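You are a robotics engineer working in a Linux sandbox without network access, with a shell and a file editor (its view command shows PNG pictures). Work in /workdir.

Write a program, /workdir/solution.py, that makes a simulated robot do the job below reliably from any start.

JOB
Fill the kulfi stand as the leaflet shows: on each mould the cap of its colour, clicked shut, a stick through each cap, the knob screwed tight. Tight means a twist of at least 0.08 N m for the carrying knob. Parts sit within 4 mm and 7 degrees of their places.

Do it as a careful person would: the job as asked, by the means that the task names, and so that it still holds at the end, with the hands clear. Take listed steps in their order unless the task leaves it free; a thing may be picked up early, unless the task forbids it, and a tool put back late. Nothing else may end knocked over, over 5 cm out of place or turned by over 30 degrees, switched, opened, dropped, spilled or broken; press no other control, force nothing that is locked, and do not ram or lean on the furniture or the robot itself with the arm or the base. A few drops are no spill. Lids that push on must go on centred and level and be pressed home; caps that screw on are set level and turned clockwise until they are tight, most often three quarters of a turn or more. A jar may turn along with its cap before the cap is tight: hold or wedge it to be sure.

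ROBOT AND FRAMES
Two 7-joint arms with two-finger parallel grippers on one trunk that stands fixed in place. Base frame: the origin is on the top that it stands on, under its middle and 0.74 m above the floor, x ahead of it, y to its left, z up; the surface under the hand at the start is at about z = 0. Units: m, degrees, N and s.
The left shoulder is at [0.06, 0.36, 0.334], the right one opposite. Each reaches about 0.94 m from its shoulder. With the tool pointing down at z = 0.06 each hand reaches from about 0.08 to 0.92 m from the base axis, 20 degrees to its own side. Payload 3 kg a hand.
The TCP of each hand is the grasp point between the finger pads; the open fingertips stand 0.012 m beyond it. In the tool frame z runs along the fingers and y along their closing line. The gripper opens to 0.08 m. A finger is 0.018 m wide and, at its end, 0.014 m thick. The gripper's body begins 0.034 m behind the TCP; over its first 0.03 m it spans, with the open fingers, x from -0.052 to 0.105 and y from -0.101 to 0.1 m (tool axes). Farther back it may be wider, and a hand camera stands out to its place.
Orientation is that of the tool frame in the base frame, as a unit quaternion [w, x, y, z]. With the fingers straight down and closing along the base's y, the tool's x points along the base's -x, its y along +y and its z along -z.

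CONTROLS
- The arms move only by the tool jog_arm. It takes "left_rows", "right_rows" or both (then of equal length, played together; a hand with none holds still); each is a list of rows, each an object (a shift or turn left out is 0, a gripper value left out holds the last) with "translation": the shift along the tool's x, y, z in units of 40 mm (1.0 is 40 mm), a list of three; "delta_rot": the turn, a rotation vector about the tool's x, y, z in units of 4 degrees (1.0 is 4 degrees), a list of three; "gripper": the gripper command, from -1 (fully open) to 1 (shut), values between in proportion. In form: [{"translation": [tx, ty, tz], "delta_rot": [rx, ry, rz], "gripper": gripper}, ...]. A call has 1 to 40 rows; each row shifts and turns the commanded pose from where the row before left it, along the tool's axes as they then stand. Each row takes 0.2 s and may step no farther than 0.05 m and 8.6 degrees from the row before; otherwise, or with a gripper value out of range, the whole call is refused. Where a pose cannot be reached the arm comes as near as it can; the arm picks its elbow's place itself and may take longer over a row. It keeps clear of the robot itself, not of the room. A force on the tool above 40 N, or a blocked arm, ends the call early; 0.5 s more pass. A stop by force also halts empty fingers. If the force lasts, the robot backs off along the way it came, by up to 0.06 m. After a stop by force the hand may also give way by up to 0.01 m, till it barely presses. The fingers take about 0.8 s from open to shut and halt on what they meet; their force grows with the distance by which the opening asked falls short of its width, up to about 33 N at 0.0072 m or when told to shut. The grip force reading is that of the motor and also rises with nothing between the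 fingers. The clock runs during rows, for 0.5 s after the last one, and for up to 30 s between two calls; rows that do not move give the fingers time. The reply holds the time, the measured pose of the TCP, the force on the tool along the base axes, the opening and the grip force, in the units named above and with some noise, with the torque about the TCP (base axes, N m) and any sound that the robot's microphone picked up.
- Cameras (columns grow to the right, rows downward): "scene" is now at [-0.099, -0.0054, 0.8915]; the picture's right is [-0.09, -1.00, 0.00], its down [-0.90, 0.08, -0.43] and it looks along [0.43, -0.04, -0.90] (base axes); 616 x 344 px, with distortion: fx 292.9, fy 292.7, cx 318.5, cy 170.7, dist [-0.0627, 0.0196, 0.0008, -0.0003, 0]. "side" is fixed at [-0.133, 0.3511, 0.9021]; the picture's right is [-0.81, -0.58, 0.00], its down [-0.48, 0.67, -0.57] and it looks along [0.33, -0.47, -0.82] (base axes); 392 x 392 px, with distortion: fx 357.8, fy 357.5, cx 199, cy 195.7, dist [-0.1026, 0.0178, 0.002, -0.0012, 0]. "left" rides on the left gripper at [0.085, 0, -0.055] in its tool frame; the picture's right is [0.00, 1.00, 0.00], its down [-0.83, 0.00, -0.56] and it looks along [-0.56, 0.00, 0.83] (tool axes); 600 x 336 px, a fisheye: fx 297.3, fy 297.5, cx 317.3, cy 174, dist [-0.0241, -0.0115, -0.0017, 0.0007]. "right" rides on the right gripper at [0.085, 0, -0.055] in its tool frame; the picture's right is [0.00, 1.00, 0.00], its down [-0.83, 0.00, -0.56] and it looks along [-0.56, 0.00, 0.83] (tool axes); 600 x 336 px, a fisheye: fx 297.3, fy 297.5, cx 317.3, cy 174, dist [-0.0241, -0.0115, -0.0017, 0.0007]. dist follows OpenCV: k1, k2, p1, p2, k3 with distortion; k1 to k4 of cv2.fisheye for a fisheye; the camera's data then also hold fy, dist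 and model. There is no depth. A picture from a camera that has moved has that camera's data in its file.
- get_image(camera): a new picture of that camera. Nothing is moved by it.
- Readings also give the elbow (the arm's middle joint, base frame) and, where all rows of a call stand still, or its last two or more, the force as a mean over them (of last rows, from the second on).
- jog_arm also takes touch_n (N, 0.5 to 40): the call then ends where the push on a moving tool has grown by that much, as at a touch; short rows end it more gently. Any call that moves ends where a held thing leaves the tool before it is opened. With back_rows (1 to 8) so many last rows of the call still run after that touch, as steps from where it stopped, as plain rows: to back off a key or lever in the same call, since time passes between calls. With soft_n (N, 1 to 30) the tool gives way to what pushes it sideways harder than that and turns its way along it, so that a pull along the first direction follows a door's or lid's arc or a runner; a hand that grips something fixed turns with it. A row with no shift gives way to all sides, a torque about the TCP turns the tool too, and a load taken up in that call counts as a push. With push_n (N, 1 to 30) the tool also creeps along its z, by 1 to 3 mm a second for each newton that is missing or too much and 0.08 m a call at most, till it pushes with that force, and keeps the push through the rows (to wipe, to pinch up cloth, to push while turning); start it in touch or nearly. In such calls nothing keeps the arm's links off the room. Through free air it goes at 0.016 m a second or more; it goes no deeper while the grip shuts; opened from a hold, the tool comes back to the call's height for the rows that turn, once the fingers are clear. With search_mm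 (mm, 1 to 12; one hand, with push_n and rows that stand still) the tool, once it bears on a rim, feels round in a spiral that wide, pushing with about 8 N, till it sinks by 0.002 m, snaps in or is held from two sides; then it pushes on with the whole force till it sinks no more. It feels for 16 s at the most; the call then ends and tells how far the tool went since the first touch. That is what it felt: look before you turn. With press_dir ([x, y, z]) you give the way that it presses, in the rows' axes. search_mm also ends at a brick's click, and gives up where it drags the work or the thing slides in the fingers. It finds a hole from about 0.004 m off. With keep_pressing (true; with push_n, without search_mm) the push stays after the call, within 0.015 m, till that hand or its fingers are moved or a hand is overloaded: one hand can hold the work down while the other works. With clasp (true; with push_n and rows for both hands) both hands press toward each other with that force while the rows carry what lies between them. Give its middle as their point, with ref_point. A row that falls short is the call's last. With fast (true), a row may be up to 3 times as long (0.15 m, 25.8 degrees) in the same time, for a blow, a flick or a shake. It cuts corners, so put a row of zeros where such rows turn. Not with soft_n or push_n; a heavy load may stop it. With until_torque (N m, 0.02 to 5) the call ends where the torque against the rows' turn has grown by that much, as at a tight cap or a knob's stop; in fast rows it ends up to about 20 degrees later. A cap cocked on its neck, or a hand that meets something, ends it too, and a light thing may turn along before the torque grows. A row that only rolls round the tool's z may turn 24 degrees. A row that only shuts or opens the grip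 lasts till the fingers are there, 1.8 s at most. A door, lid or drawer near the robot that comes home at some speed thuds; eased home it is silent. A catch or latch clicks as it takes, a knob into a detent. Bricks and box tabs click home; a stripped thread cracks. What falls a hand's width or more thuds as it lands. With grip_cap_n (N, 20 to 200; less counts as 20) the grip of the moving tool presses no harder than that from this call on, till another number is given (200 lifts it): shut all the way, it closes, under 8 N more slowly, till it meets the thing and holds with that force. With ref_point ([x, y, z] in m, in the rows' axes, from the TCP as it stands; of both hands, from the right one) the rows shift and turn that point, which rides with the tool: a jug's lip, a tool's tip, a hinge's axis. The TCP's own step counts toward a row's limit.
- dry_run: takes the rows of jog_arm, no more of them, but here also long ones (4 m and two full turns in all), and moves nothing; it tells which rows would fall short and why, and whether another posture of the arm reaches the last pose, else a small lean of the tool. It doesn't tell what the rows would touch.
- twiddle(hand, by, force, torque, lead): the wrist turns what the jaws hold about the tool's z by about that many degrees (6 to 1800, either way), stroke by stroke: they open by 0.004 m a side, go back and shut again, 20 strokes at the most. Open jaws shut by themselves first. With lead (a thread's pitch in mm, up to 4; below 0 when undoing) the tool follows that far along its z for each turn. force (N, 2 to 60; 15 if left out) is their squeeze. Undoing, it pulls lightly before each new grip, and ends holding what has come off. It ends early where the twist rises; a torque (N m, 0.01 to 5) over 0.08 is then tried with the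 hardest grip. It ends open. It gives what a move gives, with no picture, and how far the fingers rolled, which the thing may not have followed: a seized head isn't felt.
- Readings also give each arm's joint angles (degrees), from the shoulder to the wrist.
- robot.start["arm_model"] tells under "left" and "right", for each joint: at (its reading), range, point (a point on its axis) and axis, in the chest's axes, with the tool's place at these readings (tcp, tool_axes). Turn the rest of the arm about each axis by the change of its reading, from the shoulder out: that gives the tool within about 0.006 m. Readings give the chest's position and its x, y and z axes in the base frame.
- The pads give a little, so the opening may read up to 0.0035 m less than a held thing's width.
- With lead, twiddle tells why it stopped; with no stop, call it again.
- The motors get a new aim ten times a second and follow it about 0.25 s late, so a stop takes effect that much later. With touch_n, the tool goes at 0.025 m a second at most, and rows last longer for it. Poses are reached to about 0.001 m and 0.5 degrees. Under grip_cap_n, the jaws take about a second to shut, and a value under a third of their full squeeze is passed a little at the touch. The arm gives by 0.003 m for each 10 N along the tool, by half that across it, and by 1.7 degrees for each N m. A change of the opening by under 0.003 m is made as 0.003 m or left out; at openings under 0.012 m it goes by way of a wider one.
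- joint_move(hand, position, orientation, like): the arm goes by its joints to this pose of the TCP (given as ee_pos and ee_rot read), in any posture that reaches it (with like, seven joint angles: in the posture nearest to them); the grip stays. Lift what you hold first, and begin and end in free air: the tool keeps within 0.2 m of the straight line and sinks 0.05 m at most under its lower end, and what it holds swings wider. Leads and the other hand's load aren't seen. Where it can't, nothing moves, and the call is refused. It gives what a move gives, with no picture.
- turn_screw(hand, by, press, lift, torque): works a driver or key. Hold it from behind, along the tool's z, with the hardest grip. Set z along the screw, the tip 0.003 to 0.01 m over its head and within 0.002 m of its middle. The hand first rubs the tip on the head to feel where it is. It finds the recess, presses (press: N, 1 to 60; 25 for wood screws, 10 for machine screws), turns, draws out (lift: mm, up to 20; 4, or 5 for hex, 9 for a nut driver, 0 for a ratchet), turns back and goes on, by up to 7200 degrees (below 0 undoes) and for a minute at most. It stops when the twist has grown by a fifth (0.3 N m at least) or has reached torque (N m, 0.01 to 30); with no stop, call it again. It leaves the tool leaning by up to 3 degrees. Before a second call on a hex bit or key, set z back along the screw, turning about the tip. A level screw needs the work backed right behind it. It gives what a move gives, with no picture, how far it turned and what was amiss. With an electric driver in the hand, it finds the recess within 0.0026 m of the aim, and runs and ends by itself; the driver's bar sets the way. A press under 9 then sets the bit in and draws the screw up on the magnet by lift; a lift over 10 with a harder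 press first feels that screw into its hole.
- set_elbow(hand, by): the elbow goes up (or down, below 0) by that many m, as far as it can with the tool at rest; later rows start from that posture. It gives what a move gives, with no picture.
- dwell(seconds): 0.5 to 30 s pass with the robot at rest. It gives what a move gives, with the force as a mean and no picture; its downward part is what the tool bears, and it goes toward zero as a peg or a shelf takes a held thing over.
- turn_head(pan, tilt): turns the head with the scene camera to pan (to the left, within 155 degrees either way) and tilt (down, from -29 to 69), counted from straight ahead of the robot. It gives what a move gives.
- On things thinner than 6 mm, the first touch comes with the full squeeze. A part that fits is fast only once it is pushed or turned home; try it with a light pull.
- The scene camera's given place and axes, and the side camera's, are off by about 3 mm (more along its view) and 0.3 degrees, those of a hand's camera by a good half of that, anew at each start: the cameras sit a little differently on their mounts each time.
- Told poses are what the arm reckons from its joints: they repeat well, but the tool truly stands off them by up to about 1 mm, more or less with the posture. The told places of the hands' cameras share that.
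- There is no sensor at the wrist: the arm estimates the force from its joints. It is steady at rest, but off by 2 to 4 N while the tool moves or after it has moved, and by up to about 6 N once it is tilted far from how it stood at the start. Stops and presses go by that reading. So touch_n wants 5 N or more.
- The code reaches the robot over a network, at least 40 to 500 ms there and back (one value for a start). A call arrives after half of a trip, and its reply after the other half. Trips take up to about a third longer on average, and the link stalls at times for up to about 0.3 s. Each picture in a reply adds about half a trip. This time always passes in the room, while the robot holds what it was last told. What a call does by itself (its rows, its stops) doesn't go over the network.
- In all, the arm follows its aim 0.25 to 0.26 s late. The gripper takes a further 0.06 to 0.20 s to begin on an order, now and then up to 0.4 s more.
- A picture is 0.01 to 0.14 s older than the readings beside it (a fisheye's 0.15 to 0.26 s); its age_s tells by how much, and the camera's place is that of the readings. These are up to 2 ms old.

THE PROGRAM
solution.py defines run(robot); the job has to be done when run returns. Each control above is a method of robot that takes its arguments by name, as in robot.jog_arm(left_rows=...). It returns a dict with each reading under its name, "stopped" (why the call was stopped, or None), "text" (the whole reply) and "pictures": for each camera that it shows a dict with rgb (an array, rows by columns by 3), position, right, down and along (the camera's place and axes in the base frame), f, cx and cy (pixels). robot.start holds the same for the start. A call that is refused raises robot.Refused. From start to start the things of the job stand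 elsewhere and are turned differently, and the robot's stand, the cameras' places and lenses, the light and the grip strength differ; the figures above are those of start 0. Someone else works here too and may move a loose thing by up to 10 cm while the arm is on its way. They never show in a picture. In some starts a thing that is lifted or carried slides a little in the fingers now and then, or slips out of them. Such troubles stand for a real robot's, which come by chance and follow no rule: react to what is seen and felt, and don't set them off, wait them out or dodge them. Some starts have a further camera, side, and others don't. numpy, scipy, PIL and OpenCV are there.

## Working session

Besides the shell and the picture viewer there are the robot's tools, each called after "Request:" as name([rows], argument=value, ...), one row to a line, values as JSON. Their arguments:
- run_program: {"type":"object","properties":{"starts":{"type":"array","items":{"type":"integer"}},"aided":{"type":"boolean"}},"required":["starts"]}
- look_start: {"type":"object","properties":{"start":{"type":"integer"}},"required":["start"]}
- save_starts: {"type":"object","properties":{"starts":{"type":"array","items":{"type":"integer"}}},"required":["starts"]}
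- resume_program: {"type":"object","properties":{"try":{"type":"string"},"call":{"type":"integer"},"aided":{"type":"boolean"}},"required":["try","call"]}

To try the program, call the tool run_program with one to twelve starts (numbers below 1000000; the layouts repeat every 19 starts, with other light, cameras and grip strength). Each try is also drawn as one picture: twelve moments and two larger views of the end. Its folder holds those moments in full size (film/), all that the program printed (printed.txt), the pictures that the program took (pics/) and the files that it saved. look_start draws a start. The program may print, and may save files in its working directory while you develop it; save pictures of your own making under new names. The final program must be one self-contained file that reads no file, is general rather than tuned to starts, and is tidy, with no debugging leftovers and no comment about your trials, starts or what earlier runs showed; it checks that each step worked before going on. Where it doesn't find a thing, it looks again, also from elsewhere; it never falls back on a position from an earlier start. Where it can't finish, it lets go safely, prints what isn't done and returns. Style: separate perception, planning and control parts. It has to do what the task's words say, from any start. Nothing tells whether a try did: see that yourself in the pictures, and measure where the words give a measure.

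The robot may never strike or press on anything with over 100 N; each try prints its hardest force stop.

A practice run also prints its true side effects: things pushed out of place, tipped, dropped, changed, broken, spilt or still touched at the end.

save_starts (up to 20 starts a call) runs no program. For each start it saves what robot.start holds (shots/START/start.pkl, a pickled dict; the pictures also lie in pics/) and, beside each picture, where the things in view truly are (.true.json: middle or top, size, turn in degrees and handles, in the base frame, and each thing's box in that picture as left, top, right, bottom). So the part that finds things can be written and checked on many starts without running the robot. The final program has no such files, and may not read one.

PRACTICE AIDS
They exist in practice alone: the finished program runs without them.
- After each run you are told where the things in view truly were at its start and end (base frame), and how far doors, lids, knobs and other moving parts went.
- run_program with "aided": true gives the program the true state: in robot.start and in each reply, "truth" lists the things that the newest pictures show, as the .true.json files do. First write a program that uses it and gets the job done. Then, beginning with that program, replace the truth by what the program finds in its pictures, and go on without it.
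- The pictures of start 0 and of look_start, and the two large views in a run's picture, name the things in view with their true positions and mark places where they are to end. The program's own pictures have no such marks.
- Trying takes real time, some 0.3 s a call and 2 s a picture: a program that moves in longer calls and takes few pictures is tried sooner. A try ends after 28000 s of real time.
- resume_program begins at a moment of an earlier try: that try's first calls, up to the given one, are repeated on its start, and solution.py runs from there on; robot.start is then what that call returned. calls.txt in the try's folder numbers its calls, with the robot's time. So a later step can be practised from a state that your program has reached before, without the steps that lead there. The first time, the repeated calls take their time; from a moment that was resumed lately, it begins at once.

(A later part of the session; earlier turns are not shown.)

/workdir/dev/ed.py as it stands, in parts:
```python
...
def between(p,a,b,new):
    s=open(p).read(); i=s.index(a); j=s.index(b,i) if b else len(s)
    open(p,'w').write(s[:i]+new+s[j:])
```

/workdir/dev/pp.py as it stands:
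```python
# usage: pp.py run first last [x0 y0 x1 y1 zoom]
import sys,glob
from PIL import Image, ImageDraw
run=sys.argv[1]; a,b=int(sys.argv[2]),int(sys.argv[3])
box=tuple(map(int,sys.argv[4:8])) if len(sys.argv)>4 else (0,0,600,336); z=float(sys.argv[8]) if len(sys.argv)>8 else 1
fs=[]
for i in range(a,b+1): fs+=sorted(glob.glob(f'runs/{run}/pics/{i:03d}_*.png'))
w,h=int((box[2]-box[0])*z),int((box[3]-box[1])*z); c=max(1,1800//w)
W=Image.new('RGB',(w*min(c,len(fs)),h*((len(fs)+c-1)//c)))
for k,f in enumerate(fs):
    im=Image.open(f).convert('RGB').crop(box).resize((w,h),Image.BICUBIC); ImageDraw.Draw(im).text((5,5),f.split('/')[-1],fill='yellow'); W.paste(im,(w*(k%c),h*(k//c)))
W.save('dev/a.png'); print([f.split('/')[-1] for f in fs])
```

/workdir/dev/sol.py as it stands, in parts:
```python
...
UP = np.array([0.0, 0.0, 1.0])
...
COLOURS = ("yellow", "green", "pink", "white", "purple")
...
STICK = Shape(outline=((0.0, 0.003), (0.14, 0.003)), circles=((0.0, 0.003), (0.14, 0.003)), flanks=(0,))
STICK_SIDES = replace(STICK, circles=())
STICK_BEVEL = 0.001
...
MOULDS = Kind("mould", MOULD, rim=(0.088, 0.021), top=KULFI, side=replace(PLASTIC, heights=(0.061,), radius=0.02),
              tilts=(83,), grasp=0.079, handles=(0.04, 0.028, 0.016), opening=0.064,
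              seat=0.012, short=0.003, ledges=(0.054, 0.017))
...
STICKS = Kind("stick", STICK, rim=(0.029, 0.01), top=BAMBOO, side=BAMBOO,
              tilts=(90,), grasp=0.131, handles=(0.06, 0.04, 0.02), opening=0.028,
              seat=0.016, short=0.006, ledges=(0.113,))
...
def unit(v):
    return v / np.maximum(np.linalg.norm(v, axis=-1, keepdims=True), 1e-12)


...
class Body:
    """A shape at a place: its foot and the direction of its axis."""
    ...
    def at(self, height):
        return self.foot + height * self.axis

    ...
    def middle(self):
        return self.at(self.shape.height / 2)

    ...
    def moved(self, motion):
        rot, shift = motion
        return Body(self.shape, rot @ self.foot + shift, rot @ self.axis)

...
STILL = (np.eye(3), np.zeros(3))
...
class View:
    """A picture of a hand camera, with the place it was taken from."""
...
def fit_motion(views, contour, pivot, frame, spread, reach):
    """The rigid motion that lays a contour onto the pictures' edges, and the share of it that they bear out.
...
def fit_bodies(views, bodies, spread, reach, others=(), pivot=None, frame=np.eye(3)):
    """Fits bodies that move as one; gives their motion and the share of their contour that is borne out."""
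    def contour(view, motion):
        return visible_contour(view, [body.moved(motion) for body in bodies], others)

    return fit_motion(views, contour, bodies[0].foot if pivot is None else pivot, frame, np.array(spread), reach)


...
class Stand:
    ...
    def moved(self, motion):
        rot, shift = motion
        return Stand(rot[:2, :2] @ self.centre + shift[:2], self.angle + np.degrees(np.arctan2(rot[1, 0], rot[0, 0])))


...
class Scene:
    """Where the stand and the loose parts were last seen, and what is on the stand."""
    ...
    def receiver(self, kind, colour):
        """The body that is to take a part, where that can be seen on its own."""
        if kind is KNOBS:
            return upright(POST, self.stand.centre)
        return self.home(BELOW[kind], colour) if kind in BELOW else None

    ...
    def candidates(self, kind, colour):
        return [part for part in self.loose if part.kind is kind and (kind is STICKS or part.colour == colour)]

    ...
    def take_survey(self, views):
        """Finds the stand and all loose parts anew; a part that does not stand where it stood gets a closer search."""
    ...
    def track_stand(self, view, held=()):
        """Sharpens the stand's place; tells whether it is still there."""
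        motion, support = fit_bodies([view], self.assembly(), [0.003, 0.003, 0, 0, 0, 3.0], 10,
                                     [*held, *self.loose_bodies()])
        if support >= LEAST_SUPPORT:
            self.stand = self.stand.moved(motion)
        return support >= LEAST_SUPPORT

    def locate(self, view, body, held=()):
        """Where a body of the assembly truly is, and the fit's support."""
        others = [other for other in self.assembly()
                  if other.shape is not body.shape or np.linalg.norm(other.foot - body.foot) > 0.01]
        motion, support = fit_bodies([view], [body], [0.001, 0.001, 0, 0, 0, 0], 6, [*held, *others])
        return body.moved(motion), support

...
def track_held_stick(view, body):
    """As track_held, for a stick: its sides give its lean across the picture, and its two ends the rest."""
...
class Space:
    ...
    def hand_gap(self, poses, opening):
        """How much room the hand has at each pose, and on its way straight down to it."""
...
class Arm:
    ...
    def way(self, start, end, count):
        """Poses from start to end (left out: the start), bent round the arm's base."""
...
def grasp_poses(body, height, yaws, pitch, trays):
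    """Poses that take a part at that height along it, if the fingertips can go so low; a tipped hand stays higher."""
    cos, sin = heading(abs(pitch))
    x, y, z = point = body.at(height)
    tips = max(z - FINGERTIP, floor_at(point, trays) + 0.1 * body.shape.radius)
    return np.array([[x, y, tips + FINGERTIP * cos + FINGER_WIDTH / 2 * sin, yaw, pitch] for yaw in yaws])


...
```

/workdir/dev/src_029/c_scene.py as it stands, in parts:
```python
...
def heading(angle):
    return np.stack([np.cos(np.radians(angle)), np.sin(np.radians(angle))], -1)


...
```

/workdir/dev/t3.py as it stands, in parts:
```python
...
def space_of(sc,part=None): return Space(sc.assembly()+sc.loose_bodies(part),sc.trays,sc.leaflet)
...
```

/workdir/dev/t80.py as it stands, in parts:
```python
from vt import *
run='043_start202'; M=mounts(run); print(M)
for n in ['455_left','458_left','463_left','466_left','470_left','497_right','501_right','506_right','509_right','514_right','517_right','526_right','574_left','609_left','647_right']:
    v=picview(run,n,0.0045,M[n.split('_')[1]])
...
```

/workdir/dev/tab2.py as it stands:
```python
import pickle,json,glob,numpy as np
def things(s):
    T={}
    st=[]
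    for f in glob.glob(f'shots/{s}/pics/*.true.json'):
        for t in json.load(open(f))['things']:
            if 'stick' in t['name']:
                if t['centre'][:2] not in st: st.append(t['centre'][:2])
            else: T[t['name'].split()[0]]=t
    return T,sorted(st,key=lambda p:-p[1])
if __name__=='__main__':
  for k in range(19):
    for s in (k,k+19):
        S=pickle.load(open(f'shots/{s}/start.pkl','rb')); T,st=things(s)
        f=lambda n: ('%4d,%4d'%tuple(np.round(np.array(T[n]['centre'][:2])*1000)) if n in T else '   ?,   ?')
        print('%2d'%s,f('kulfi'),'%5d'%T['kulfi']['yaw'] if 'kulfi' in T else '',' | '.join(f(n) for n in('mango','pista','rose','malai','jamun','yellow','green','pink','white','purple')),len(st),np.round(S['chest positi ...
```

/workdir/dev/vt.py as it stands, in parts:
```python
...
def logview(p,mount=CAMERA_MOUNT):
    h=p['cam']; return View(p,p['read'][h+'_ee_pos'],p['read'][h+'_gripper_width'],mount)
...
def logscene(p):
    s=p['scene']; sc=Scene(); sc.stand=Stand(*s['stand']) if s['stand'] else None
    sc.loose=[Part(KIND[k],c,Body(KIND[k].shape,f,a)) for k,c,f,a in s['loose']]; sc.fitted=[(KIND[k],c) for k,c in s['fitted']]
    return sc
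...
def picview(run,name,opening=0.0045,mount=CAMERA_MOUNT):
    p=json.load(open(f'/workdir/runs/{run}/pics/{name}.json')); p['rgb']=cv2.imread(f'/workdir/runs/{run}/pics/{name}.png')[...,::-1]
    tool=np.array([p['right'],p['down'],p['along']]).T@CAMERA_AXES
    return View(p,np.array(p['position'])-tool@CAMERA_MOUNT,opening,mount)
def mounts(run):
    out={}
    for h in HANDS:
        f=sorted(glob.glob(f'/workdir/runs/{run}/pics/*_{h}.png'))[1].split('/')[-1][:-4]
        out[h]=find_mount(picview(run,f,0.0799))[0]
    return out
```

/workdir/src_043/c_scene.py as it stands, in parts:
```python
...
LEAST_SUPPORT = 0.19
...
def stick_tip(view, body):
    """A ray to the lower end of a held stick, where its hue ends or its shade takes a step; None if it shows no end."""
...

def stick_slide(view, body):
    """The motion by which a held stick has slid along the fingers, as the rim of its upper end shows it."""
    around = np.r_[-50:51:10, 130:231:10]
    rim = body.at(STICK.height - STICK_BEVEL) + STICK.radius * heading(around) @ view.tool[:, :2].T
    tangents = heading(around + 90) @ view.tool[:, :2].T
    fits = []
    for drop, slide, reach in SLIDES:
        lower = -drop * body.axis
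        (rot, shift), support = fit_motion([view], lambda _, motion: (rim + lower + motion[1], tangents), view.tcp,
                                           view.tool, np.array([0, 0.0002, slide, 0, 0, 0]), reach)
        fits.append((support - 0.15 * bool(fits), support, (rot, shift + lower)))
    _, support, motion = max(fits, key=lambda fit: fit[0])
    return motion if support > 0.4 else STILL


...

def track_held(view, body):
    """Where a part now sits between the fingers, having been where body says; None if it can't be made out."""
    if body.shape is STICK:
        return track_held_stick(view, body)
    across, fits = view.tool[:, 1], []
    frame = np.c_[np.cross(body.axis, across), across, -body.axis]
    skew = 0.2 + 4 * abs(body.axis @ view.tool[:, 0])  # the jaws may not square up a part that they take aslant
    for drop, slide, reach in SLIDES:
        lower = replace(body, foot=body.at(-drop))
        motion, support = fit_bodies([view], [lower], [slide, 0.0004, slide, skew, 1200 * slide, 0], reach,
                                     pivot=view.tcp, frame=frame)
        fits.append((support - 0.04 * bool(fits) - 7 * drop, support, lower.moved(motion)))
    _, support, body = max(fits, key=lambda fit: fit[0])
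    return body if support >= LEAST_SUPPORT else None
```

```bash
cd /workdir; cat > dev/t81.py <<'E'
from vt import *
S=[]
for d in sorted(glob.glob('runs/0[2-4]*/log.pkl')):
    if int(d[5:8])<29: continue
    L=pickle.load(open(d,'rb')); last=None
    for i,p in enumerate(L):
        h=p.get('scene',{}).get('held')
        if h and h[0]=='stick' and 'look_at_held' in p['tag']:
            first=last!=i-1; last=i
            S.append(dict(run=d[5:-8],i=i,first=first,p={k:v for k,v in p.items() if k!='scene' and k!='read'},tcp=p['read'][p['cam']+'_ee_pos'],w=p['read'][p['cam']+'_gripper_width'],foot=h[2],axis=h[3],tag=p['tag']))
pickle.dump(S,open('dev/heldsticks.pkl','wb')); print(len(S),sum(s['first'] for s in S))
E
export OMP_NUM_THREADS=1 OPENBLAS_NUM_THREADS=1; python3 dev/t81.py; cat > dev/t82.py <<'E'
from vt import *
S=pickle.load(open('dev/heldsticks.pkl','rb')); R=[]
for s in S:
    if not s['first']: continue
    v=View(s['p'],s['tcp'],s['w'],s['p']['mount']); body=Body(STICK,s['foot'],s['axis']).moved((v.tool,v.tcp))
    sol.stick_slide=lambda *a: STILL
    b=track_held_stick(v,body)
    if b is None: print(s['run'],s['i'],'none'); continue
    d=(b.foot-body.foot)@v.tool*1000; R.append((d[0],np.degrees(np.arcsin(s['axis'][0])),s['foot'][2]*1000,s['w']*1000,s['run'],s['i']))
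d=np.array([r[:4] for r in R]); print(len(d)); print(np.percentile(d,[0,1,5,25,50,75,95,99,100],axis=0))
for r in sorted(R,key=lambda r:-abs(r[0]))[:25]: print(np.round(r[:4],1),*r[4:])
E
python3 dev/t82.py
```

```text
616 287
034_start6 116 none
286
[[ -2.434   -0.9536 130.2996   5.    ]
 [ -2.153   -0.2599 130.3989   5.555 ]
 [ -1.719   -0.2268 130.5009   5.7   ]
 [ -1.258   -0.1027 130.799    5.8   ]
 [ -0.9623   0.     130.9995   5.9   ]
 [ -0.675    0.0952 131.1987   5.9   ]
 [ -0.1275   0.2265 131.5      6.1   ]
 [  0.484    0.2995 131.6      6.1   ]
 [  1.3934   0.36   131.7      6.1   ]]
[ -2.4  -0.2 131.1   5.8] 038_start110 78
[ -2.4   0.1 130.9   5.7] 029_start19 108
[ -2.3   0.1 131.1   5.9] 029_start44 89
[ -2.1   0.  130.9   6.1] 037_start106 87
[ -2.    0.  130.7   5.9] 034_start52 93
[ -1.9   0.  130.3   6.1] 038_start110 94
[ -1.9   0.1 130.6   5.8] 038_start110 73
[ -1.9   0.  131.2   5.8] 038_start110 88
[ -1.8  -0.2 130.7   6. ] 037_start109 145
[ -1.8  -0.2 131.    5.9] 029_start39 83
[ -1.8   0.1 131.    5.7] 034_start8 98
[ -1.8   0.  131.2   5.9] 037_start106 97
[ -1.7   0.2 130.9   5.9] 034_start52 108
[ -1.7   0.  131.    5.7] 035_start65 77
[ -1.7  -0.3 131.    5.8] 034_start57 73
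[ -1.7  -0.1 131.1   5.9] 037_start101 111
[ -1.7   0.  131.6   5.9] 037_start106 82
[ -1.7  -0.2 130.9   6. ] 034_start53 86
[ -1.7  -0.1 131.    5.9] 036_start102 133
[ -1.6   0.1 130.6   5.9] 029_start44 68
[ -1.6  -0.1 131.    5.9] 029_start39 73
[ -1.6   0.  131.7   6. ] 035_start61 94
[ -1.6  -0.2 130.6   5.9] 029_start39 88
[ -1.6   0.1 130.8   5.9] 037_start101 95
[ -1.6   0.  131.3   6. ] 035_start66 81
```

```bash
cd /workdir; cat > dev/t83.py <<'E'
from vt import *
R=[]
for d in sorted(glob.glob('runs/0[2-4]*/log.pkl')):
    if int(d[5:8])<33: continue
    L=pickle.load(open(d,'rb'))
    for i,p in enumerate(L[:-1]):
        h=p.get('scene',{}).get('held')
        if h and h[0]=='stick' and 'look_at_held<line_up' in p['tag'] and 'truth' in p['read']:
            v=logview(p,p['mount']); body=Body(STICK,h[2],h[3]).moved((v.tool,v.tcp))
            sol.stick_slide=lambda *a: STILL
            b=track_held_stick(v,body)
            if b is None: continue
            T=[t for t in p['read']['truth'] if 'stick' in t['name'] and np.linalg.norm(np.array(t['centre'])-b.middle)<0.01]
            col=p['tag'].split('-')[0]; sc=logscene(p); sc.track_stand(v,[b]); cap,sup=sc.locate(v,sc.receiver(STICKS,col),[b])
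            C=[t for t in p['read']['truth'] if 'cap' in t['name'] and col in t['name']]
            if T and C:
                tilt=np.degrees(np.arccos(-v.tool[2,2]))
                R.append((*((b.middle-T[0]['centre'])@v.tool*1000),*((cap.middle-C[0]['centre'])@v.tool*1000),T[0]['tilt'],tilt,b.tilt,v.tcp[2]<0.29,((b.foot-v.tcp)@v.tool)[0]*1000))
R=np.array(R); print(len(R), T[0])
for m in (0,1): print(m,(R[:,9]==m).sum(),R[R[:,9]==m].mean(0).round(2),R[R[:,9]==m].std(0).round(2))
E
export OMP_NUM_THREADS=1 OPENBLAS_NUM_THREADS=1; python3 dev/t83.py; grep -h -A12 "== .*-stick" runs/03[3-9]*/trace.txt >/dev/null; for r in runs/03[3-9]*/trace.txt; do awk '/^== /{s=($2~/stick/)} s&&/rch_mm/{n++} END{printf "%d ",n}' $r; done
```

```text
0 0 0 1 0 0 0 0 0 0 0 0 0 0 0 0 0 0 0 0 0 1 0 0 0 0 0 0 0 1 0 0 0 0 0 0 0 0 0 0 0 0 0 0 0 0 0 0 0 0 0 0 0 0 Traceback (most recent call last):
  File "/workdir/dev/t83.py", line 19, in <module>
    R=np.array(R); print(len(R), T[0])
                                 ^
NameError: name 'T' is not defined
```

```bash
cd /workdir; export OMP_NUM_THREADS=1 OPENBLAS_NUM_THREADS=1; python3 - <<'E'
import pickle,glob
from collections import Counter
for d in ['runs/035_start61/log.pkl','runs/034_start52/log.pkl']:
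    L=pickle.load(open(d,'rb'))
    print(Counter((p['tag'].split()[-1],'truth' in p['read']) for p in L))
    print([p['read'].get('truth') for p in L if 'stick' in p['tag'] and 'held' in p['tag']][0])
E
```

```text
Counter({('sight<grasp', True): 34, ('look_at_held<look_at_held', True): 33, ('check_home<take_step', True): 16, ('survey<do', True): 6, ('survey<attempt', True): 6, ('get_ready<do', True): 2})
[{'name': 'kulfi stand', 'centre': [0.422, 0.033, 0.074], 'size': [0.184, 0.184, 0.147], 'yaw': -87.0, 'tilt': 0, 'foot_top_z': [0.0, 0.147]}, {'name': 'mango mould', 'centre': [0.358, 0.029, 0.056], 'size': [0.042, 0.042, 0.088], 'yaw': -122.0, 'tilt': 0, 'foot_top_z': [0.012, 0.1]}, {'name': 'bamboo stick', 'centre': [0.361, 0.03, 0.255], 'size': [0.006, 0.006, 0.14], 'yaw': -35.0, 'tilt': 0, 'foot_top_z': [0.185, 0.325]}, {'name': 'pista mould', 'centre': [0.406, -0.029, 0.056], 'size': [0.042, 0.042, 0.088], 'yaw': -111.0, 'tilt': 0, 'foot_top_z': [0.012, 0.1]}, {'name': 'bamboo stick', 'centre': [0.456, -0.223, 0.074], 'size': [0.006, 0.006, 0.14], 'yaw': -88.0, 'tilt': 0, 'foot_top_z': [0.004, 0.144]}, {'name': 'rose mould', 'centre': [0.477, -0.002, 0.056], 'size': [0.042, 0.042, 0.088], 'yaw': -93.0, 'tilt': 0, 'foot_top_z': [0.012, 0.1]}, {'name': 'bamboo stick', 'centre': [0.458, -0.273, 0.074], 'size': [0.006, 0.006, 0.14], 'yaw': -88.0, 'tilt': 0, 'foot_top_z': [0.004, 0.144]}, {'name': 'malai mould', 'centre': [0.472, 0.074, 0.056], 'size': [0.042, 0.042, 0.088], 'yaw': -141.0, 'tilt': 0, 'foot_top_z': [0.012, 0.1]}, {'name': 'bamboo stick', 'centre': [0.46, -0.323, 0.074], 'size': [0.006, 0.006, 0.14], 'yaw': -88.0, 'tilt': 0, 'foot_top_z': [0.004, 0.144]}, {'name': 'jamun mould', 'centre': [0.399, 0.093, 0.056], 'size': [0.042, 0.042, 0.088], 'yaw': 129.0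, 'tilt': 0, 'foot_top_z': [0.012, 0.1]}, {'name': 'bamboo stick', 'centre': [0.462, -0.373, 0.074], 'size': [0.006, 0.006, 0.14], 'yaw': -88.0, 'tilt': 0, 'foot_top_z': [0.004, 0.144]}, {'name': 'yellow mould cap', 'centre': [0.358, 0.029, 0.102], 'size': [0.05, 0.05, 0.023], 'yaw': -44.0, 'tilt': 0, 'foot_top_z': [0.09, 0.113]}, {'name': 'green mould cap', 'centre': [0.406, -0.029, 0.102], 'size': [0.05, 0.05, 0.023], 'yaw': 118.0, 'tilt': 0, 'foot_top_z': [0.09, 0.113]}, {'name': 'pink mould cap', 'centre': [0.477, -0.002, 0.102], 'size': [0.05, 0.05, 0.023], 'yaw': -59.0, 'tilt': 0, 'foot_top_z': [0.09, 0.113]}, {'name': 'white mould cap', 'centre': [0.472, 0.074, 0.102], 'size': [0.05, 0.05, 0.023], 'yaw': -108.0, 'tilt': 0, 'foot_top_z': [0.09, 0.113]}, {'name': 'purple mould cap', 'centre': [0.399, 0.093, 0.102], 'size': [0.05, 0.05, 0.023], 'yaw': -6.0, 'tilt': 0, 'foot_top_z': [0.09, 0.113]}]
Counter({('look_at_held<look_at_held', True): 42, ('sight<grasp', True): 38, ('check_home<take_step', True): 17, ('survey<attempt', True): 12, ('survey<do', True): 6, ('get_ready<do', True): 2, ('check_home<finds_at_home', True): 1})
[{'name': 'kulfi stand', 'centre': [0.334, -0.091, 0.074], 'size': [0.184, 0.184, 0.147], 'yaw': -5.0, 'tilt': 0, 'foot_top_z': [0.0, 0.147]}, {'name': 'mango mould', 'centre': [0.271, -0.105, 0.056], 'size': [0.042, 0.042, 0.088], 'yaw': -98.0, 'tilt': 0, 'foot_top_z': [0.012, 0.1]}, {'name': 'bamboo stick', 'centre': [0.273, -0.105, 0.256], 'size': [0.006, 0.006, 0.14], 'yaw': -29.0, 'tilt': 0, 'foot_top_z': [0.186, 0.326]}, {'name': 'pista mould', 'centre': [0.328, -0.156, 0.056], 'size': [0.042, 0.042, 0.088], 'yaw': -93.0, 'tilt': 0, 'foot_top_z': [0.012, 0.1]}, {'name': 'bamboo stick', 'centre': [0.421, -0.326, 0.074], 'size': [0.006, 0.006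, 0.14], 'yaw': -85.0, 'tilt': 0, 'foot_top_z': [0.004, 0.144]}, {'name': 'rose mould', 'centre': [0.392, -0.117, 0.056], 'size': [0.042, 0.042, 0.088], 'yaw': -102.0, 'tilt': 0, 'foot_top_z': [0.012, 0.1]}, {'name': 'bamboo stick', 'centre': [0.426, -0.376, 0.074], 'size': [0.006, 0.006, 0.14], 'yaw': -85.0, 'tilt': 0, 'foot_top_z': [0.004, 0.144]}, {'name': 'malai mould', 'centre': [0.377, -0.043, 0.056], 'size': [0.042, 0.042, 0.088], 'yaw': -112.0, 'tilt': 0, 'foot_top_z': [0.012, 0.1]}, {'name': 'bamboo stick', 'centre': [0.43, -0.426, 0.074], 'size': [0.006, 0.006, 0.14], 'yaw': -85.0, 'tilt': 0, 'foot_top_z': [0.004, 0.144]}, {'name': 'jamun mould', 'centre': [0.3, -0.036, 0.056], 'size': [0.042, 0.042, 0.088], 'yaw': -180.0, 'tilt': 0, 'foot_top_z': [0.012, 0.1]}, {'name': 'bamboo stick', 'centre': [0.435, -0.475, 0.074], 'size': [0.006, 0.006, 0.14], 'yaw': -85.0, 'tilt': 0, 'foot_top_z': [0.004, 0.144]}, {'name': 'yellow mould cap', 'centre': [0.271, -0.105, 0.102], 'size': [0.05, 0.05, 0.023], 'yaw': -37.0, 'tilt': 0, 'foot_top_z': [0.09, 0.113]}, {'name': 'green mould cap', 'centre': [0.328, -0.156, 0.102], 'size': [0.05, 0.05, 0.023], 'yaw': -180.0, 'tilt': 0, 'foot_top_z': [0.09, 0.113]}, {'name': 'pink mould cap', 'centre': [0.392, -0.117, 0.102], 'size': [0.05, 0.05, 0.023], 'yaw': -47.0, 'tilt': 0, 'foot_top_z': [0.09, 0.113]}, {'name': 'white mould cap', 'centre': [0.377, -0.043, 0.102], 'size': [0.05, 0.05, 0.023], 'yaw': -105.0, 'tilt': 0, 'foot_top_z': [0.09, 0.113]}, {'name': 'purple mould cap', 'centre': [0.3, -0.036, 0.102], 'size': [0.05, 0.05, 0.023], 'yaw': -28.0, 'tilt': 0, 'foot_top_z': [0.09, 0.113]}]
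```

```bash
cd /workdir; export OMP_NUM_THREADS=1 OPENBLAS_NUM_THREADS=1; sed -i "s/'look_at_held<line_up'/'look_at_held'/; s/, T\[0\])/)/" dev/t83.py; python3 dev/t83.py
```

```text
492
0 229 [ 0.47 -0.17  0.04  1.    1.07  0.18  1.62   nan  0.49  0.   -0.94] [ 0.68  0.47  0.67  3.9  22.92  4.96 16.7    nan  0.2   0.    0.67]
1 263 [ 0.45 -0.23 -0.07  0.66  0.97  0.22  1.71   nan  0.29  1.   -0.95] [ 0.74  0.44  0.85  3.65 21.38  4.64 15.57   nan  0.15  0.    0.7 ]/workdir/dev/t83.py:17: RuntimeWarning: invalid value encountered in arccos
  tilt=np.degrees(np.arccos(-v.tool[2,2]))
```

```bash
cd /workdir; export OMP_NUM_THREADS=1 OPENBLAS_NUM_THREADS=1; python3 - <<'E'
s=open('dev/t83.py').read()
s=s.replace("*((b.middle-T[0]['centre'])@v.tool*1000)","*((b.foot-T[0]['centre']-0.07*v.tool[:,2])@v.tool*1000)").replace("tilt=np.degrees(np.arccos(-v.tool[2,2]))","tilt=((b.foot-body.foot)@v.tool)[0]*1000")
s+='''
R=R[(np.abs(R[:,3:6]).max(1)<4)&(R[:,6]<2)]
for m in (0,1):
    r=R[R[:,9]==m]; print(m,len(r),'foot',r[:,:3].mean(0).round(2),'cap',r[:,3:6].mean(0).round(2),'diff',(r[:,:2]-r[:,3:5]).mean(0).round(2),(r[:,:2]-r[:,3:5]).std(0).round(2),'change',np.percentile(r[:,7],[0,1,5,50,95,99,100]).round(2))
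    print(' corr of diff with seen offset',np.polyfit(r[:,10],r[:,0]-r[:,3],1))
'''
open('dev/t83.py','w').write(s)
E
python3 dev/t83.py
```

```text
492
0 229 [-0.01 -0.29  0.04  1.    1.07  0.18  1.62 -0.93  0.49  0.   -0.94] [ 0.77  0.55  0.67  3.9  22.92  4.96 16.7   0.52  0.2   0.    0.67]
1 263 [-0.04 -0.34 -0.08  0.66  0.97  0.22  1.71 -0.02  0.29  1.   -0.95] [ 0.91  0.53  0.85  3.65 21.38  4.64 15.57  0.41  0.15  0.    0.7 ]
0 221 foot [-0.05 -0.3   0.05] cap [ 0.75 -0.46  0.5 ] diff [-0.8   0.16] [0.63 0.56] change [-2.43 -1.97 -1.72 -0.98 -0.15  0.5   1.39]
 corr of diff with seen offset [ 0.539  -0.2719]
1 259 foot [-0.06 -0.34 -0.06] cap [ 0.44 -0.35  0.51] diff [-0.5   0.02] [0.82 0.5 ] change [-1.14 -0.93 -0.75  0.02  0.61  1.2   1.59]
 corr of diff with seen offset [0.7636 0.24  ]
```

```bash
cd /workdir; export OMP_NUM_THREADS=1 OPENBLAS_NUM_THREADS=1; cat dev/ed.py; grep -n "STICK_BEVEL" src/*; python3 - <<'E'
import sys; sys.path.insert(0,'dev')
from ed import *
between('src/c_scene.py','def stick_slide(view, body):','def track_held(view, body):','''def top_support(view, body):
    """How well the view bears out the rim of a held stick's upper end."""
    around = np.r_[-50:51:10, 130:231:10]
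    rim = body.at(STICK.height - STICK_BEVEL) + STICK.radius * heading(around) @ view.tool[:, :2].T
    tangents = heading(around + 90) @ view.tool[:, :2].T
    return fit_motion([view], lambda _, motion: (rim + motion[1], tangents), view.tcp, view.tool,
                      np.array([0, 0.0002, 0.001, 0, 0, 0]), 8)[1]


def track_held_stick(view, body):
    """As track_held, for a stick. Its sides give its lean across the picture.

    A lower end that shows a little off means that it leans the other way. One that shows far off means that it
    has slid, unless its upper end is plainly where it was.
    """
    tcp, tool = view.tcp, view.tool
    motion, support = fit_bodies([view], [replace(body, shape=STICK_SIDES)], [0, 0.0004, 0, 0.5, 0, 0], 8, [], tcp, tool)
    body = body.moved(motion)
    ray = stick_tip(view, body)
    if support < LEAST_SUPPORT or ray is None:
        return None
    eye, pivot = view.eye - STICK_BEVEL * tool[:, 0], body.at((tcp - body.foot) @ body.axis)
    nearest = eye + ray * ((pivot - eye) @ ray)
    foot = nearest + ray * np.sqrt(max(((pivot - body.foot) ** 2).sum() - ((nearest - pivot) ** 2).sum(), 0))
    slide = np.linalg.lstsq(np.c_[body.axis, ray], body.foot - eye, rcond=None)[0][0]
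    leaning, slid = Body(STICK, foot, unit(pivot - foot)), replace(body, foot=body.at(-slide))
    if 0.003 < abs(slide) < 0.025 and top_support(view, slid) > top_support(view, leaning) - 0.1:
        return slid
    return leaning


''')
E
cat > dev/t84.py <<'E'
from vt import *
run='043_start202'; M=mounts(run)
for n in ['455_left','458_left','463_left','466_left','470_left','497_right','501_right','506_right','509_right','514_right','517_right','526_right','574_left','609_left','647_right']:
    v=picview(run,n,0.0059,M[n.split('_')[1]])
    body=Body(STICK,np.array([0,0,0.131]),-UP).moved((v.tool,v.tcp))
    b=track_held_stick(v,body)
    print(n, None if b is None else ((b.foot-v.tcp)@v.tool*1000).round(1))
S=pickle.load(open('dev/heldsticks.pkl','rb')); R={}
for s in S:
    if not s['first']: continue
    v=View(s['p'],s['tcp'],s['w'],s['p']['mount']); true=Body(STICK,s['foot'],s['axis'])
    for name,sl,ti in [('same',0,0),('slid4',4,0),('slid7',7,0),('slid15',15,0),('slid-6',-6,0),('tilt2',0,2),('tilt-2',0,-2),('tilt5',0,5),('tilt-5',0,-5)]:
        rot=Rotation.from_rotvec([0,ti,0],degrees=True).as_matrix()
        body=replace(true,foot=true.at(sl/1000)).moved((rot,np.zeros(3))).moved((v.tool,v.tcp))
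        b=track_held_stick(v,body)
        R.setdefault(name,[]).append([99,0,99] if b is None else ((b.foot-v.tcp)@v.tool-true.foot)*1000)
for k,r in R.items():
    r=np.array(r); ok=r[:,0]<90; print(k,'none',(~ok).sum(),'x',np.percentile(r[ok,0],[0,2,50,98,100]).round(1),'z',np.percentile(r[ok,2],[0,2,50,98,100]).round(1),'bad',((np.abs(r[:,0])>2.2)|(np.abs(r[:,2])>5)).mean().round(3))
E
python3 dev/t84.py
```

```text
def edit(p,*pairs):
    s=open(p).read()
    for a,b in pairs:
        assert s.count(a)==1,(p,s.count(a),a[:70])
        s=s.replace(a,b)
    open(p,'w').write(s)
def between(p,a,b,new):
    s=open(p).read(); i=s.index(a); j=s.index(b,i) if b else len(s)
    open(p,'w').write(s[:i]+new+s[j:])
src/a_model.py:62:STICK_BEVEL = 0.001
src/c_scene.py:498:    rim = body.at(STICK.height - STICK_BEVEL) + STICK.radius * heading(around) @ view.tool[:, :2].T
src/c_scene.py:521:    eye = view.eye - (STICK.radius - STICK_BEVEL) * tool[:, 0]
455_left [  0.    0.5 150.8]
458_left [ -0.    0.9 147.7]
463_left [  4.6   1.3 130.9]
466_left [ -0.    1.2 142.2]
470_left [ -0.    0.6 142.8]
497_right [  0.   -0.8 141.4]
501_right [ -0.   -0.4 141.4]
506_right [  0.   -0.1 140.8]
509_right [  0.   -0.  140.2]
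514_right [  0.   -0.3 139.1]
517_right [ -0.   -0.1 139.1]
526_right [ -0.    0.7 135.7]
574_left [  0.8   0.2 131. ]
609_left [ -0.2  -0.  131. ]
647_right [  0.4  -0.7 131. ]
same none 1 x [-1.3 -0.8  0.   1.   1.9] z [-3.1 -0.   0.   0.   5.6] bad 0.007
slid4 none 1 x [-0.  -0.   0.   1.9  3.3] z [-4.  -4.   0.1  2.3  5.6] bad 0.021
slid7 none 1 x [-0.  -0.   0.   0.   4.5] z [-7.1 -2.2  0.1  2.4  5.6] bad 0.014
slid15 none 1 x [-0. -0.  0.  0.  0.] z [-3.1 -1.9  0.1  2.6  5.6] bad 0.007
slid-6 none 1 x [-1.3 -0.1  0.   0.   0. ] z [-3.1 -1.9  0.1  3.5  6. ] bad 0.024
tilt2 none 1 x [-1.6 -0.9  0.   4.2  4.4] z [-10.3  -5.1   0.    0.    0. ] bad 0.028
tilt-2 none 1 x [-5.2 -1.1  0.   1.   1.7] z [-0.  -0.   0.   0.  18.1] bad 0.014
tilt5 none 1 x [-1.5 -0.9  0.   1.3  9.5] z [-21.3  -0.1   0.    0.1   0.1] bad 0.01
tilt-5 none 1 x [-1.6 -1.1  0.   1.2  2.4] z [-0.1 -0.1  0.   0.1  0.1] bad 0.007
```

```bash
cd /workdir; export OMP_NUM_THREADS=1 OPENBLAS_NUM_THREADS=1; cat dev/t3.py; ls runs/043_start205/pics/*.png | sed -n 10,48p | xargs -n1 basename | tr '\n' ' '; python3 dev/pp.py 043_start205 130 175
```

```text
from vt import *
from tab2 import things
names=dict(mango=0,pista=1,rose=2,malai=3,jamun=4)
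ROOM=pickle.load(open('/workdir/dev/room.pkl','rb'))
def truth_scene(s):
    T,st=things(s); sc=Scene(); sc.stand=Stand(np.array(T['kulfi']['centre'][:2]),(T['kulfi']['yaw']-90-144)%72+144.)
    for n,k in names.items(): sc.loose.append(Part(MOULDS,COLOURS[k],upright(MOULD,T[n]['centre'],T[n]['foot_top_z'][0])))
    for n in COLOURS: sc.loose.append(Part(CAPS,n,upright(CAP,T[n]['centre'],0.004)))
    y,p=np.array(T['yellow']['centre']),np.array(T['pink']['centre']); sc.loose.append(Part(KNOBS,'black',upright(KNOB,y+0.1035*unit(y-p),0.004)))
    for x in st: sc.loose.append(Part(STICKS,'bamboo',upright(STICK,x,0.004)))
    if s in ROOM: sc.trays=[Tray(*t) for t in ROOM[s][0]]; sc.leaflet=ROOM[s][1]
    else:
        a=T['yellow']['yaw']+90; c=y[:2]+0.015*heading(a)-0.018*heading(a+90)
        sc.trays=[Tray(c,a),Tray(np.array([0.372,c[1]+0.597]),0.)]; sc.leaflet=np.array([0.552,c[1]+0.295])
    return sc
def arms_of(s):
    S=pickle.load(open(f'shots/{s}/start.pkl','rb'))
    arms={h:Arm(S['arm_model'][h],np.array(S['chest position'])) for h in HANDS}
    for h,o in(('left','right'),('right','left')): arms[h]=arms[h].among(arms[o].capsules(PARKED))
    return arms
def space_of(sc,part=None): return Space(sc.assembly()+sc.loose_bodies(part),sc.trays,sc.leaflet)
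if __name__=='__main__':
  for s in map(int,sys.argv[1:]):
    sc=truth_scene(s); arms=arms_of(s)
    use='right'; out=[]; t=time.time()
    for kind,c in STEPS:
        part=sc.candidates(kind,c)[0]; sp=space_of(sc,part)
        pl=plan_pick(arms,sp,part,aim_at_home(kind,c,sc),lambda h,p:0.8*(h!=use))
        if pl is None: out.append('NONE')
        else:
            use=pl.hand; ok=plan_travel(arms[use],PARKED,pl.posture,sp) is not None
            out.append('%s%s:%.1f%s'%(use[0],'%+d'%pl.pose[4] if pl.pose[4] else '',pl.cost,'s'*int(pl.sidestep.any())+('' if ok else '!T')))
        sc.loose.remove(part); sc.fitted.append((kind,c))
    print(s,' '.join(out[:5]),'|',' '.join(out[5:10]),'|',out[10],'|',' '.join(out[11:]),'%.0fs'%(time.time()-t),flush=True)
029_right.png 032_right.png 036_right.png 043_right.png 047_right.png 055_right.png 059_right.png 071_right.png 081_right.png 085_right.png 093_right.png 097_right.png 107_right.png 115_right.png 119_right.png 126_right.png 130_right.png 141_right.png 149_right.png 152_right.png 162_right.png 165_right.png 168_right.png 174_left.png 177_left.png 180_left.png 192_right.png 195_right.png 202_right.png 205_right.png 216_right.png 224_right.png 229_right.png 232_right.png 235_right.png 241_left.png 244_left.png 247_left.png 253_left.png ['130_right.png', '141_right.png', '149_right.png', '152_right.png', '162_right.png', '165_right.png', '168_right.png', '174_left.png']
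```

View /workdir/dev/a.png

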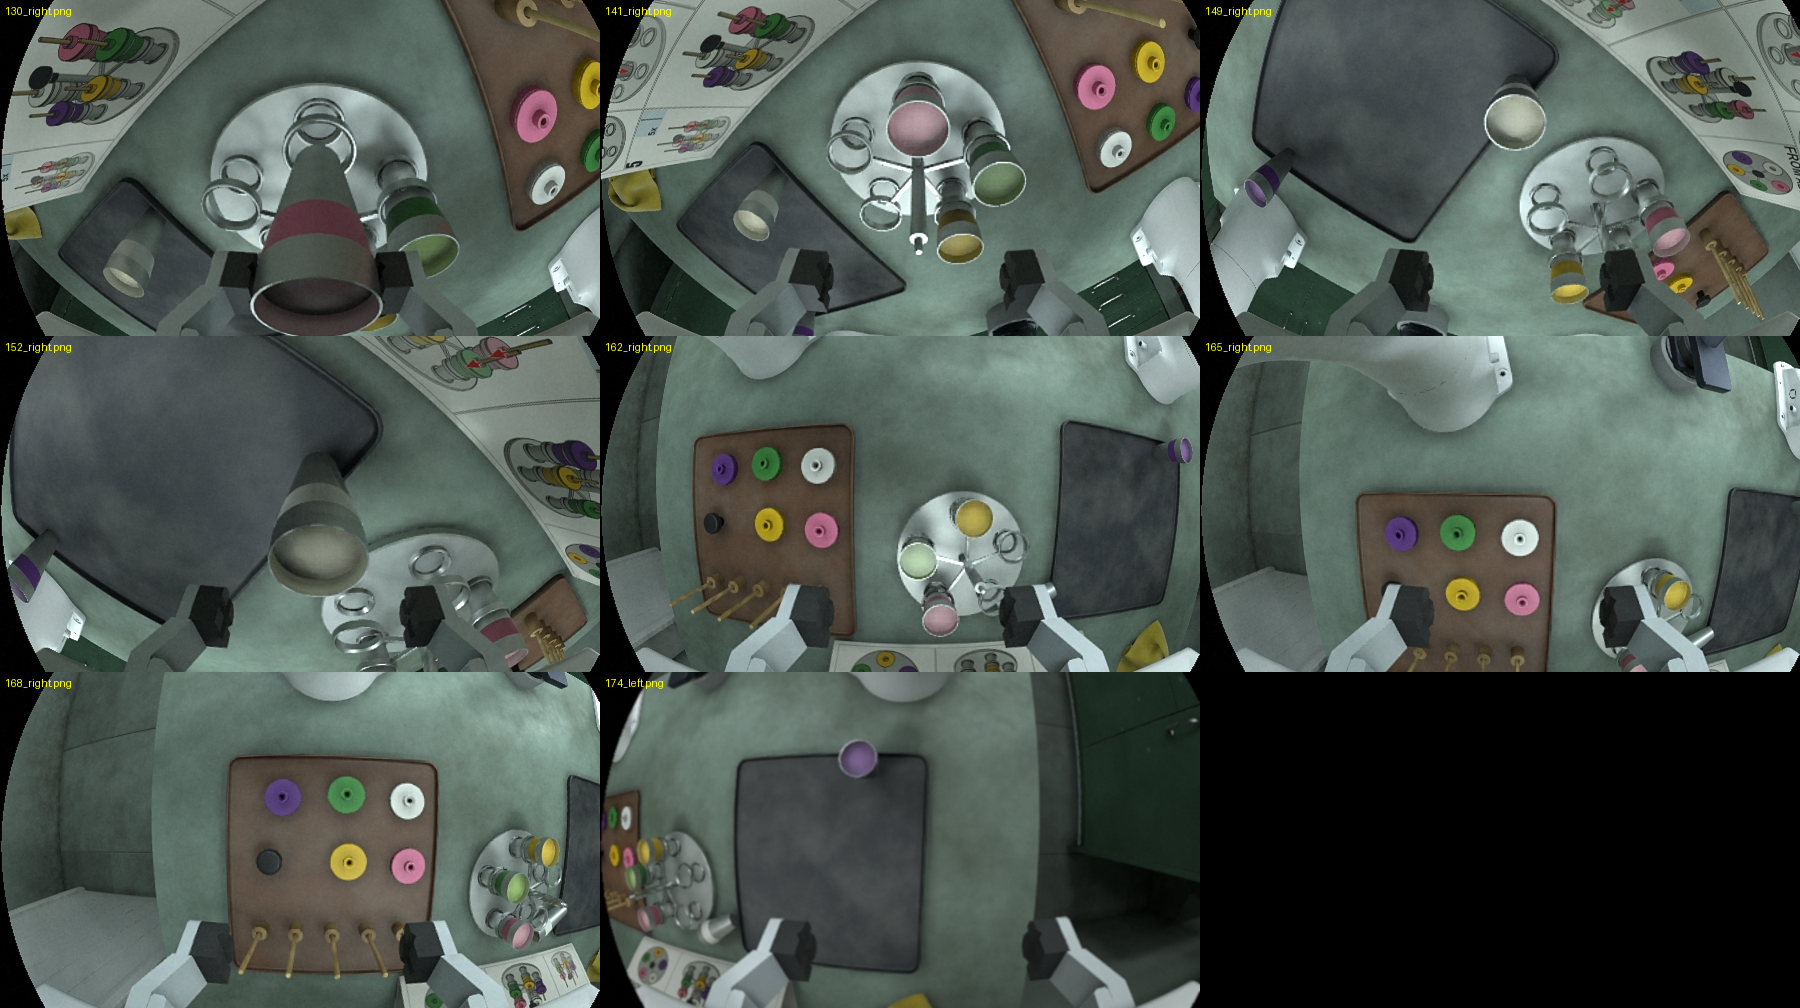

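```bash
cd /workdir; export OMP_NUM_THREADS=1 OPENBLAS_NUM_THREADS=1; cat > dev/t85.py <<'E'
from vt import *
from t3 import arms_of, space_of
run='043_start205'; M=mounts(run)
names=[f.split('/')[-1][:-4] for f in sorted(glob.glob(f'runs/{run}/pics/*.png'))]
V=lambda ns:[picview(run,n,0.064,M[n.split('_')[1]]) for n in ns]
first=[n for n in names if 12<int(n[:3])<40]; print(first)
sc=Scene(); sc.take_survey(V(first)); sc.fitted=[(MOULDS,c) for c in COLOURS[:3]]
sc.take_survey(V(['162_right','165_right','168_right','174_left','177_left','180_left']))
print(sc.stand,sc.leaflet,sc.trays)
part=sc.candidates(MOULDS,'white')[0]; print(part.body.foot,part.body.middle,part.body.tilt,part.body.bearing)
pickle.dump(sc,open('dev/sc205.pkl','wb'))
sp=space_of(sc,part)
for h in (0.016,0.028,0.04,0.06,0.079):
    print('height',h)
    for pitch in (-38,-24,-14,0,14,26,38):
        yaws=part.body.bearing+np.array([-45,-30,-15,0,15,30,45,135,150,165,180,195,210,225])
        print('  ',pitch,(sp.hand_gap(grasp_poses(part.body,h,yaws,pitch,sc.trays),0.064)*1000).round().astype(int))
E
python3 dev/t85.py
```

```text
['014_left', '018_left', '021_left', '029_right', '032_right', '036_right']
Stand(centre=array([ 0.406, -0.056]), angle=np.float64(182.0)) [ 0.55 -0.04] [Tray(centre=array([0.366, 0.238]), angle=np.float64(-1.5)), Tray(centre=array([ 0.374, -0.358]), angle=np.float64(-1.5))]Traceback (most recent call last):
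  File "/workdir/dev/t85.py", line 10, in <module>
    part=sc.candidates(MOULDS,'white')[0]; print(part.body.foot,part.body.middle,part.body.tilt,part.body.bearing)
         ~~~~~~~~~~~~~~~~~~~~~~~~~~~~~^^^
IndexError: list index out of range
```

```bash
cd /workdir; export OMP_NUM_THREADS=1 OPENBLAS_NUM_THREADS=1; python3 - <<'E'
s=open('dev/t85.py').read()
s=s.replace("V=lambda ns:[picview(run,n,0.064,M","V=lambda ns:[picview(run,n,0.064 if 'right' in n and int(n[:3])>40 else 0.08,M")
s=s.replace("part=sc.candidates(MOULDS,'white')[0];","""print([(p.kind.name,p.colour,p.body.middle.round(3),round(p.body.tilt)) for p in sc.loose if p.kind is MOULDS])
for ns in (['229_right','232_right','235_right','241_left','244_left','247_left'],):
    sc.take_survey(V(ns)); print([(p.kind.name,p.colour,p.body.middle.round(3),round(p.body.tilt)) for p in sc.loose if p.kind is MOULDS])
part=sc.candidates(MOULDS,'white')[0];""")
open('dev/t85.py','w').write(s)
E
python3 dev/t85.py; cat runs/043_start205/printed.txt; sed -n 128,160p runs/043_start205/calls.txt | tr '\n' ';'
```

```text
['014_left', '018_left', '021_left', '029_right', '032_right', '036_right']
Stand(centre=array([ 0.406, -0.056]), angle=np.float64(182.0)) [ 0.55 -0.04] [Tray(centre=array([0.366, 0.238]), angle=np.float64(-1.5)), Tray(centre=array([ 0.374, -0.358]), angle=np.float64(-1.5))]
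[('mould', 'purple', array([0.236, 0.314, 0.048]), 0), ('mould', 'white', array([0.477, 0.044, 0.021]), 89)]
[('mould', 'white', array([0.475, 0.044, 0.022]), 88), ('mould', 'purple', array([0.382, 0.005, 0.058]), 2)]
[0.4558 0.0838 0.0203] [0.4752 0.0444 0.0216] 88.30230034699979 -63.79405841471651
height 0.016
   -38 [-14 -14 -14 -14 -21 -20 -14 -23 -23 -23 -21 -21 -18 -21]
   -24 [ -3   9   1 -15 -19 -19  -9 -17 -18 -18 -19 -20 -12 -14]
   -14 [ -3   6  -2 -22 -21 -20  -5 -18 -18 -18 -22 -21 -13  -5]
   0 [ -3   3  -6 -23 -21 -20  -1  -3   1  -6 -23 -21 -20  -1]
   14 [  0   1 -14 -22 -21 -13  -4  -3   6  -2 -22 -21 -20  -5]
   26 [ -1   3 -18 -20 -21 -14  -6  -2   9   1 -14 -20 -18 -10]
   38 [  0   1 -21 -21 -21 -17 -10   0   5   4  -4 -21 -20 -12]
height 0.028
   -38 [-14 -14 -14 -16 -21 -20 -14 -23 -23 -23 -23 -18 -22 -26]
   -24 [  0   6  -1 -19 -21 -22  -6 -17 -18 -20 -22 -21 -15 -18]
   -14 [  5   9  -9 -20 -19 -20  -7 -16 -16 -20 -21 -20  -6 -11]
   0 [  2   3 -17 -20 -20 -12 -11   1   1 -17 -20 -20 -12 -11]
   14 [ -4  -4 -20 -21 -20  -6 -11   5   9  -9 -20 -19 -20  -7]
   26 [ -7  -6 -20 -22 -20  -9 -12   0   5   0 -20 -20 -22  -6]
   38 [ -7  -9 -19 -23 -18 -12 -11  -5   1   8 -16 -21 -20  -4]
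height 0.04
   -38 [-13 -13 -13 -21 -18 -16 -13 -22 -22 -22 -21 -17 -27 -30]
   -24 [ -3   2 -12 -23 -18 -13 -12 -18 -19 -19 -20 -11 -19 -23]
   -14 [  1   4 -19 -21 -18  -9 -13 -13 -13 -18 -20 -16 -13 -14]
   0 [  2  -5 -19 -20 -18 -10 -13   2  -5 -19 -20 -18 -10 -13]
   14 [-10 -12 -18 -20 -16 -13 -13   1   4 -19 -21 -18  -9 -13]
   26 [-16 -17 -19 -20 -13 -15 -13  -4   1 -11 -22 -19 -13 -12]
   38 [-16 -18 -20 -21 -16 -18 -13  -9  -4  -2 -21 -18 -16 -11]
height 0.06
   -38 [-17 -13 -20 -20 -21 -16 -19 -22 -22 -22 -17 -25 -34 -38]
   -24 [-11  -6 -21 -19 -18 -18 -20 -16 -19 -19 -16 -17 -26 -30]
   -14 [ -7 -13 -21 -22 -14 -19 -21 -11 -19 -21 -23 -16 -18 -22]
   0 [ -1 -20 -21 -22 -15 -20 -20  -2 -20 -21 -22 -15 -20 -20]
   14 [-10 -19 -21 -23 -16 -18 -18  -7 -13 -21 -22 -14 -19 -21]
   26 [-18 -19 -20 -14 -17 -19 -15 -11  -6 -21 -20 -19 -17 -20]
   38 [-18 -20 -20 -17 -18 -20 -14 -17 -11 -20 -20 -21 -16 -19]
height 0.079
   -38 [-24 -18 -15 -21 -19 -17 -19 -21 -21 -21 -24 -32 -41 -45]
   -24 [-18 -16 -15 -21 -20 -17 -15 -22 -18 -16 -21 -23 -33 -37]
   -14 [-14 -16 -16 -21 -20 -18 -15 -19 -18 -16 -21 -20 -25 -29]
   0 [-11 -16 -16 -21 -20 -18 -15 -16 -19 -16 -21 -20 -18 -13]
   14 [-19 -16 -16 -21 -20 -19 -13 -14 -16 -16 -21 -20 -18 -12]
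   26 [-22 -15 -17 -21 -20 -20 -12 -19 -16 -16 -21 -20 -17 -11]
   38 [-20 -16 -21 -24 -21 -20 -12 -24 -18 -15 -21 -19 -17 -12]
white mould: the right hand was stopped: stopped in row 6 (right hand): the held thing left the tool; the commanded pose is now the measured one; looking again
white mould: there is no way to take the white mould; looking again
white mould: there is no way to take the white mould; looking again
white mould: there is no way to take the white mould; looking again
white mould: there is no way to take the white mould; looking again
white mould: there is no way to take the white mould; looking again
green cap: the green cap is not where it was; looking again
Not done: white mould (there is no way to take the white mould)
Not done: white cap (its mould is not done)
Not done: white stick (its cap is not done)
128 196.1 s jog_arm;129 197.5 s jog_arm;130 198.8 s jog_arm;131 204.1 s joint_move;132 205.2 s dwell;133 205.3 s get_image;134 207.0 s joint_move;135 208.1 s dwell;136 208.2 s get_image;137 209.6 s joint_move;138 210.7 s dwell;139 210.8 s get_image;140 213.8 s joint_move;141 216.9 s joint_move;142 218.5 s joint_move;143 219.6 s dwell;144 219.7 s get_image;145 221.6 s joint_move;146 222.7 s dwell;147 222.8 s get_image;148 224.7 s joint_move;149 225.8 s dwell;150 225.9 s get_image;151 246.0 s joint_move;152 248.5 s joint_move;153 252.5 s joint_move;154 254.6 s joint_move;155 257.4 s joint_move;156 259.1 s jog_arm;157 259.9 s jog_arm;158 260.7 s jog_arm;159 261.8 s dwell;160 261.9 s get_image;
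```

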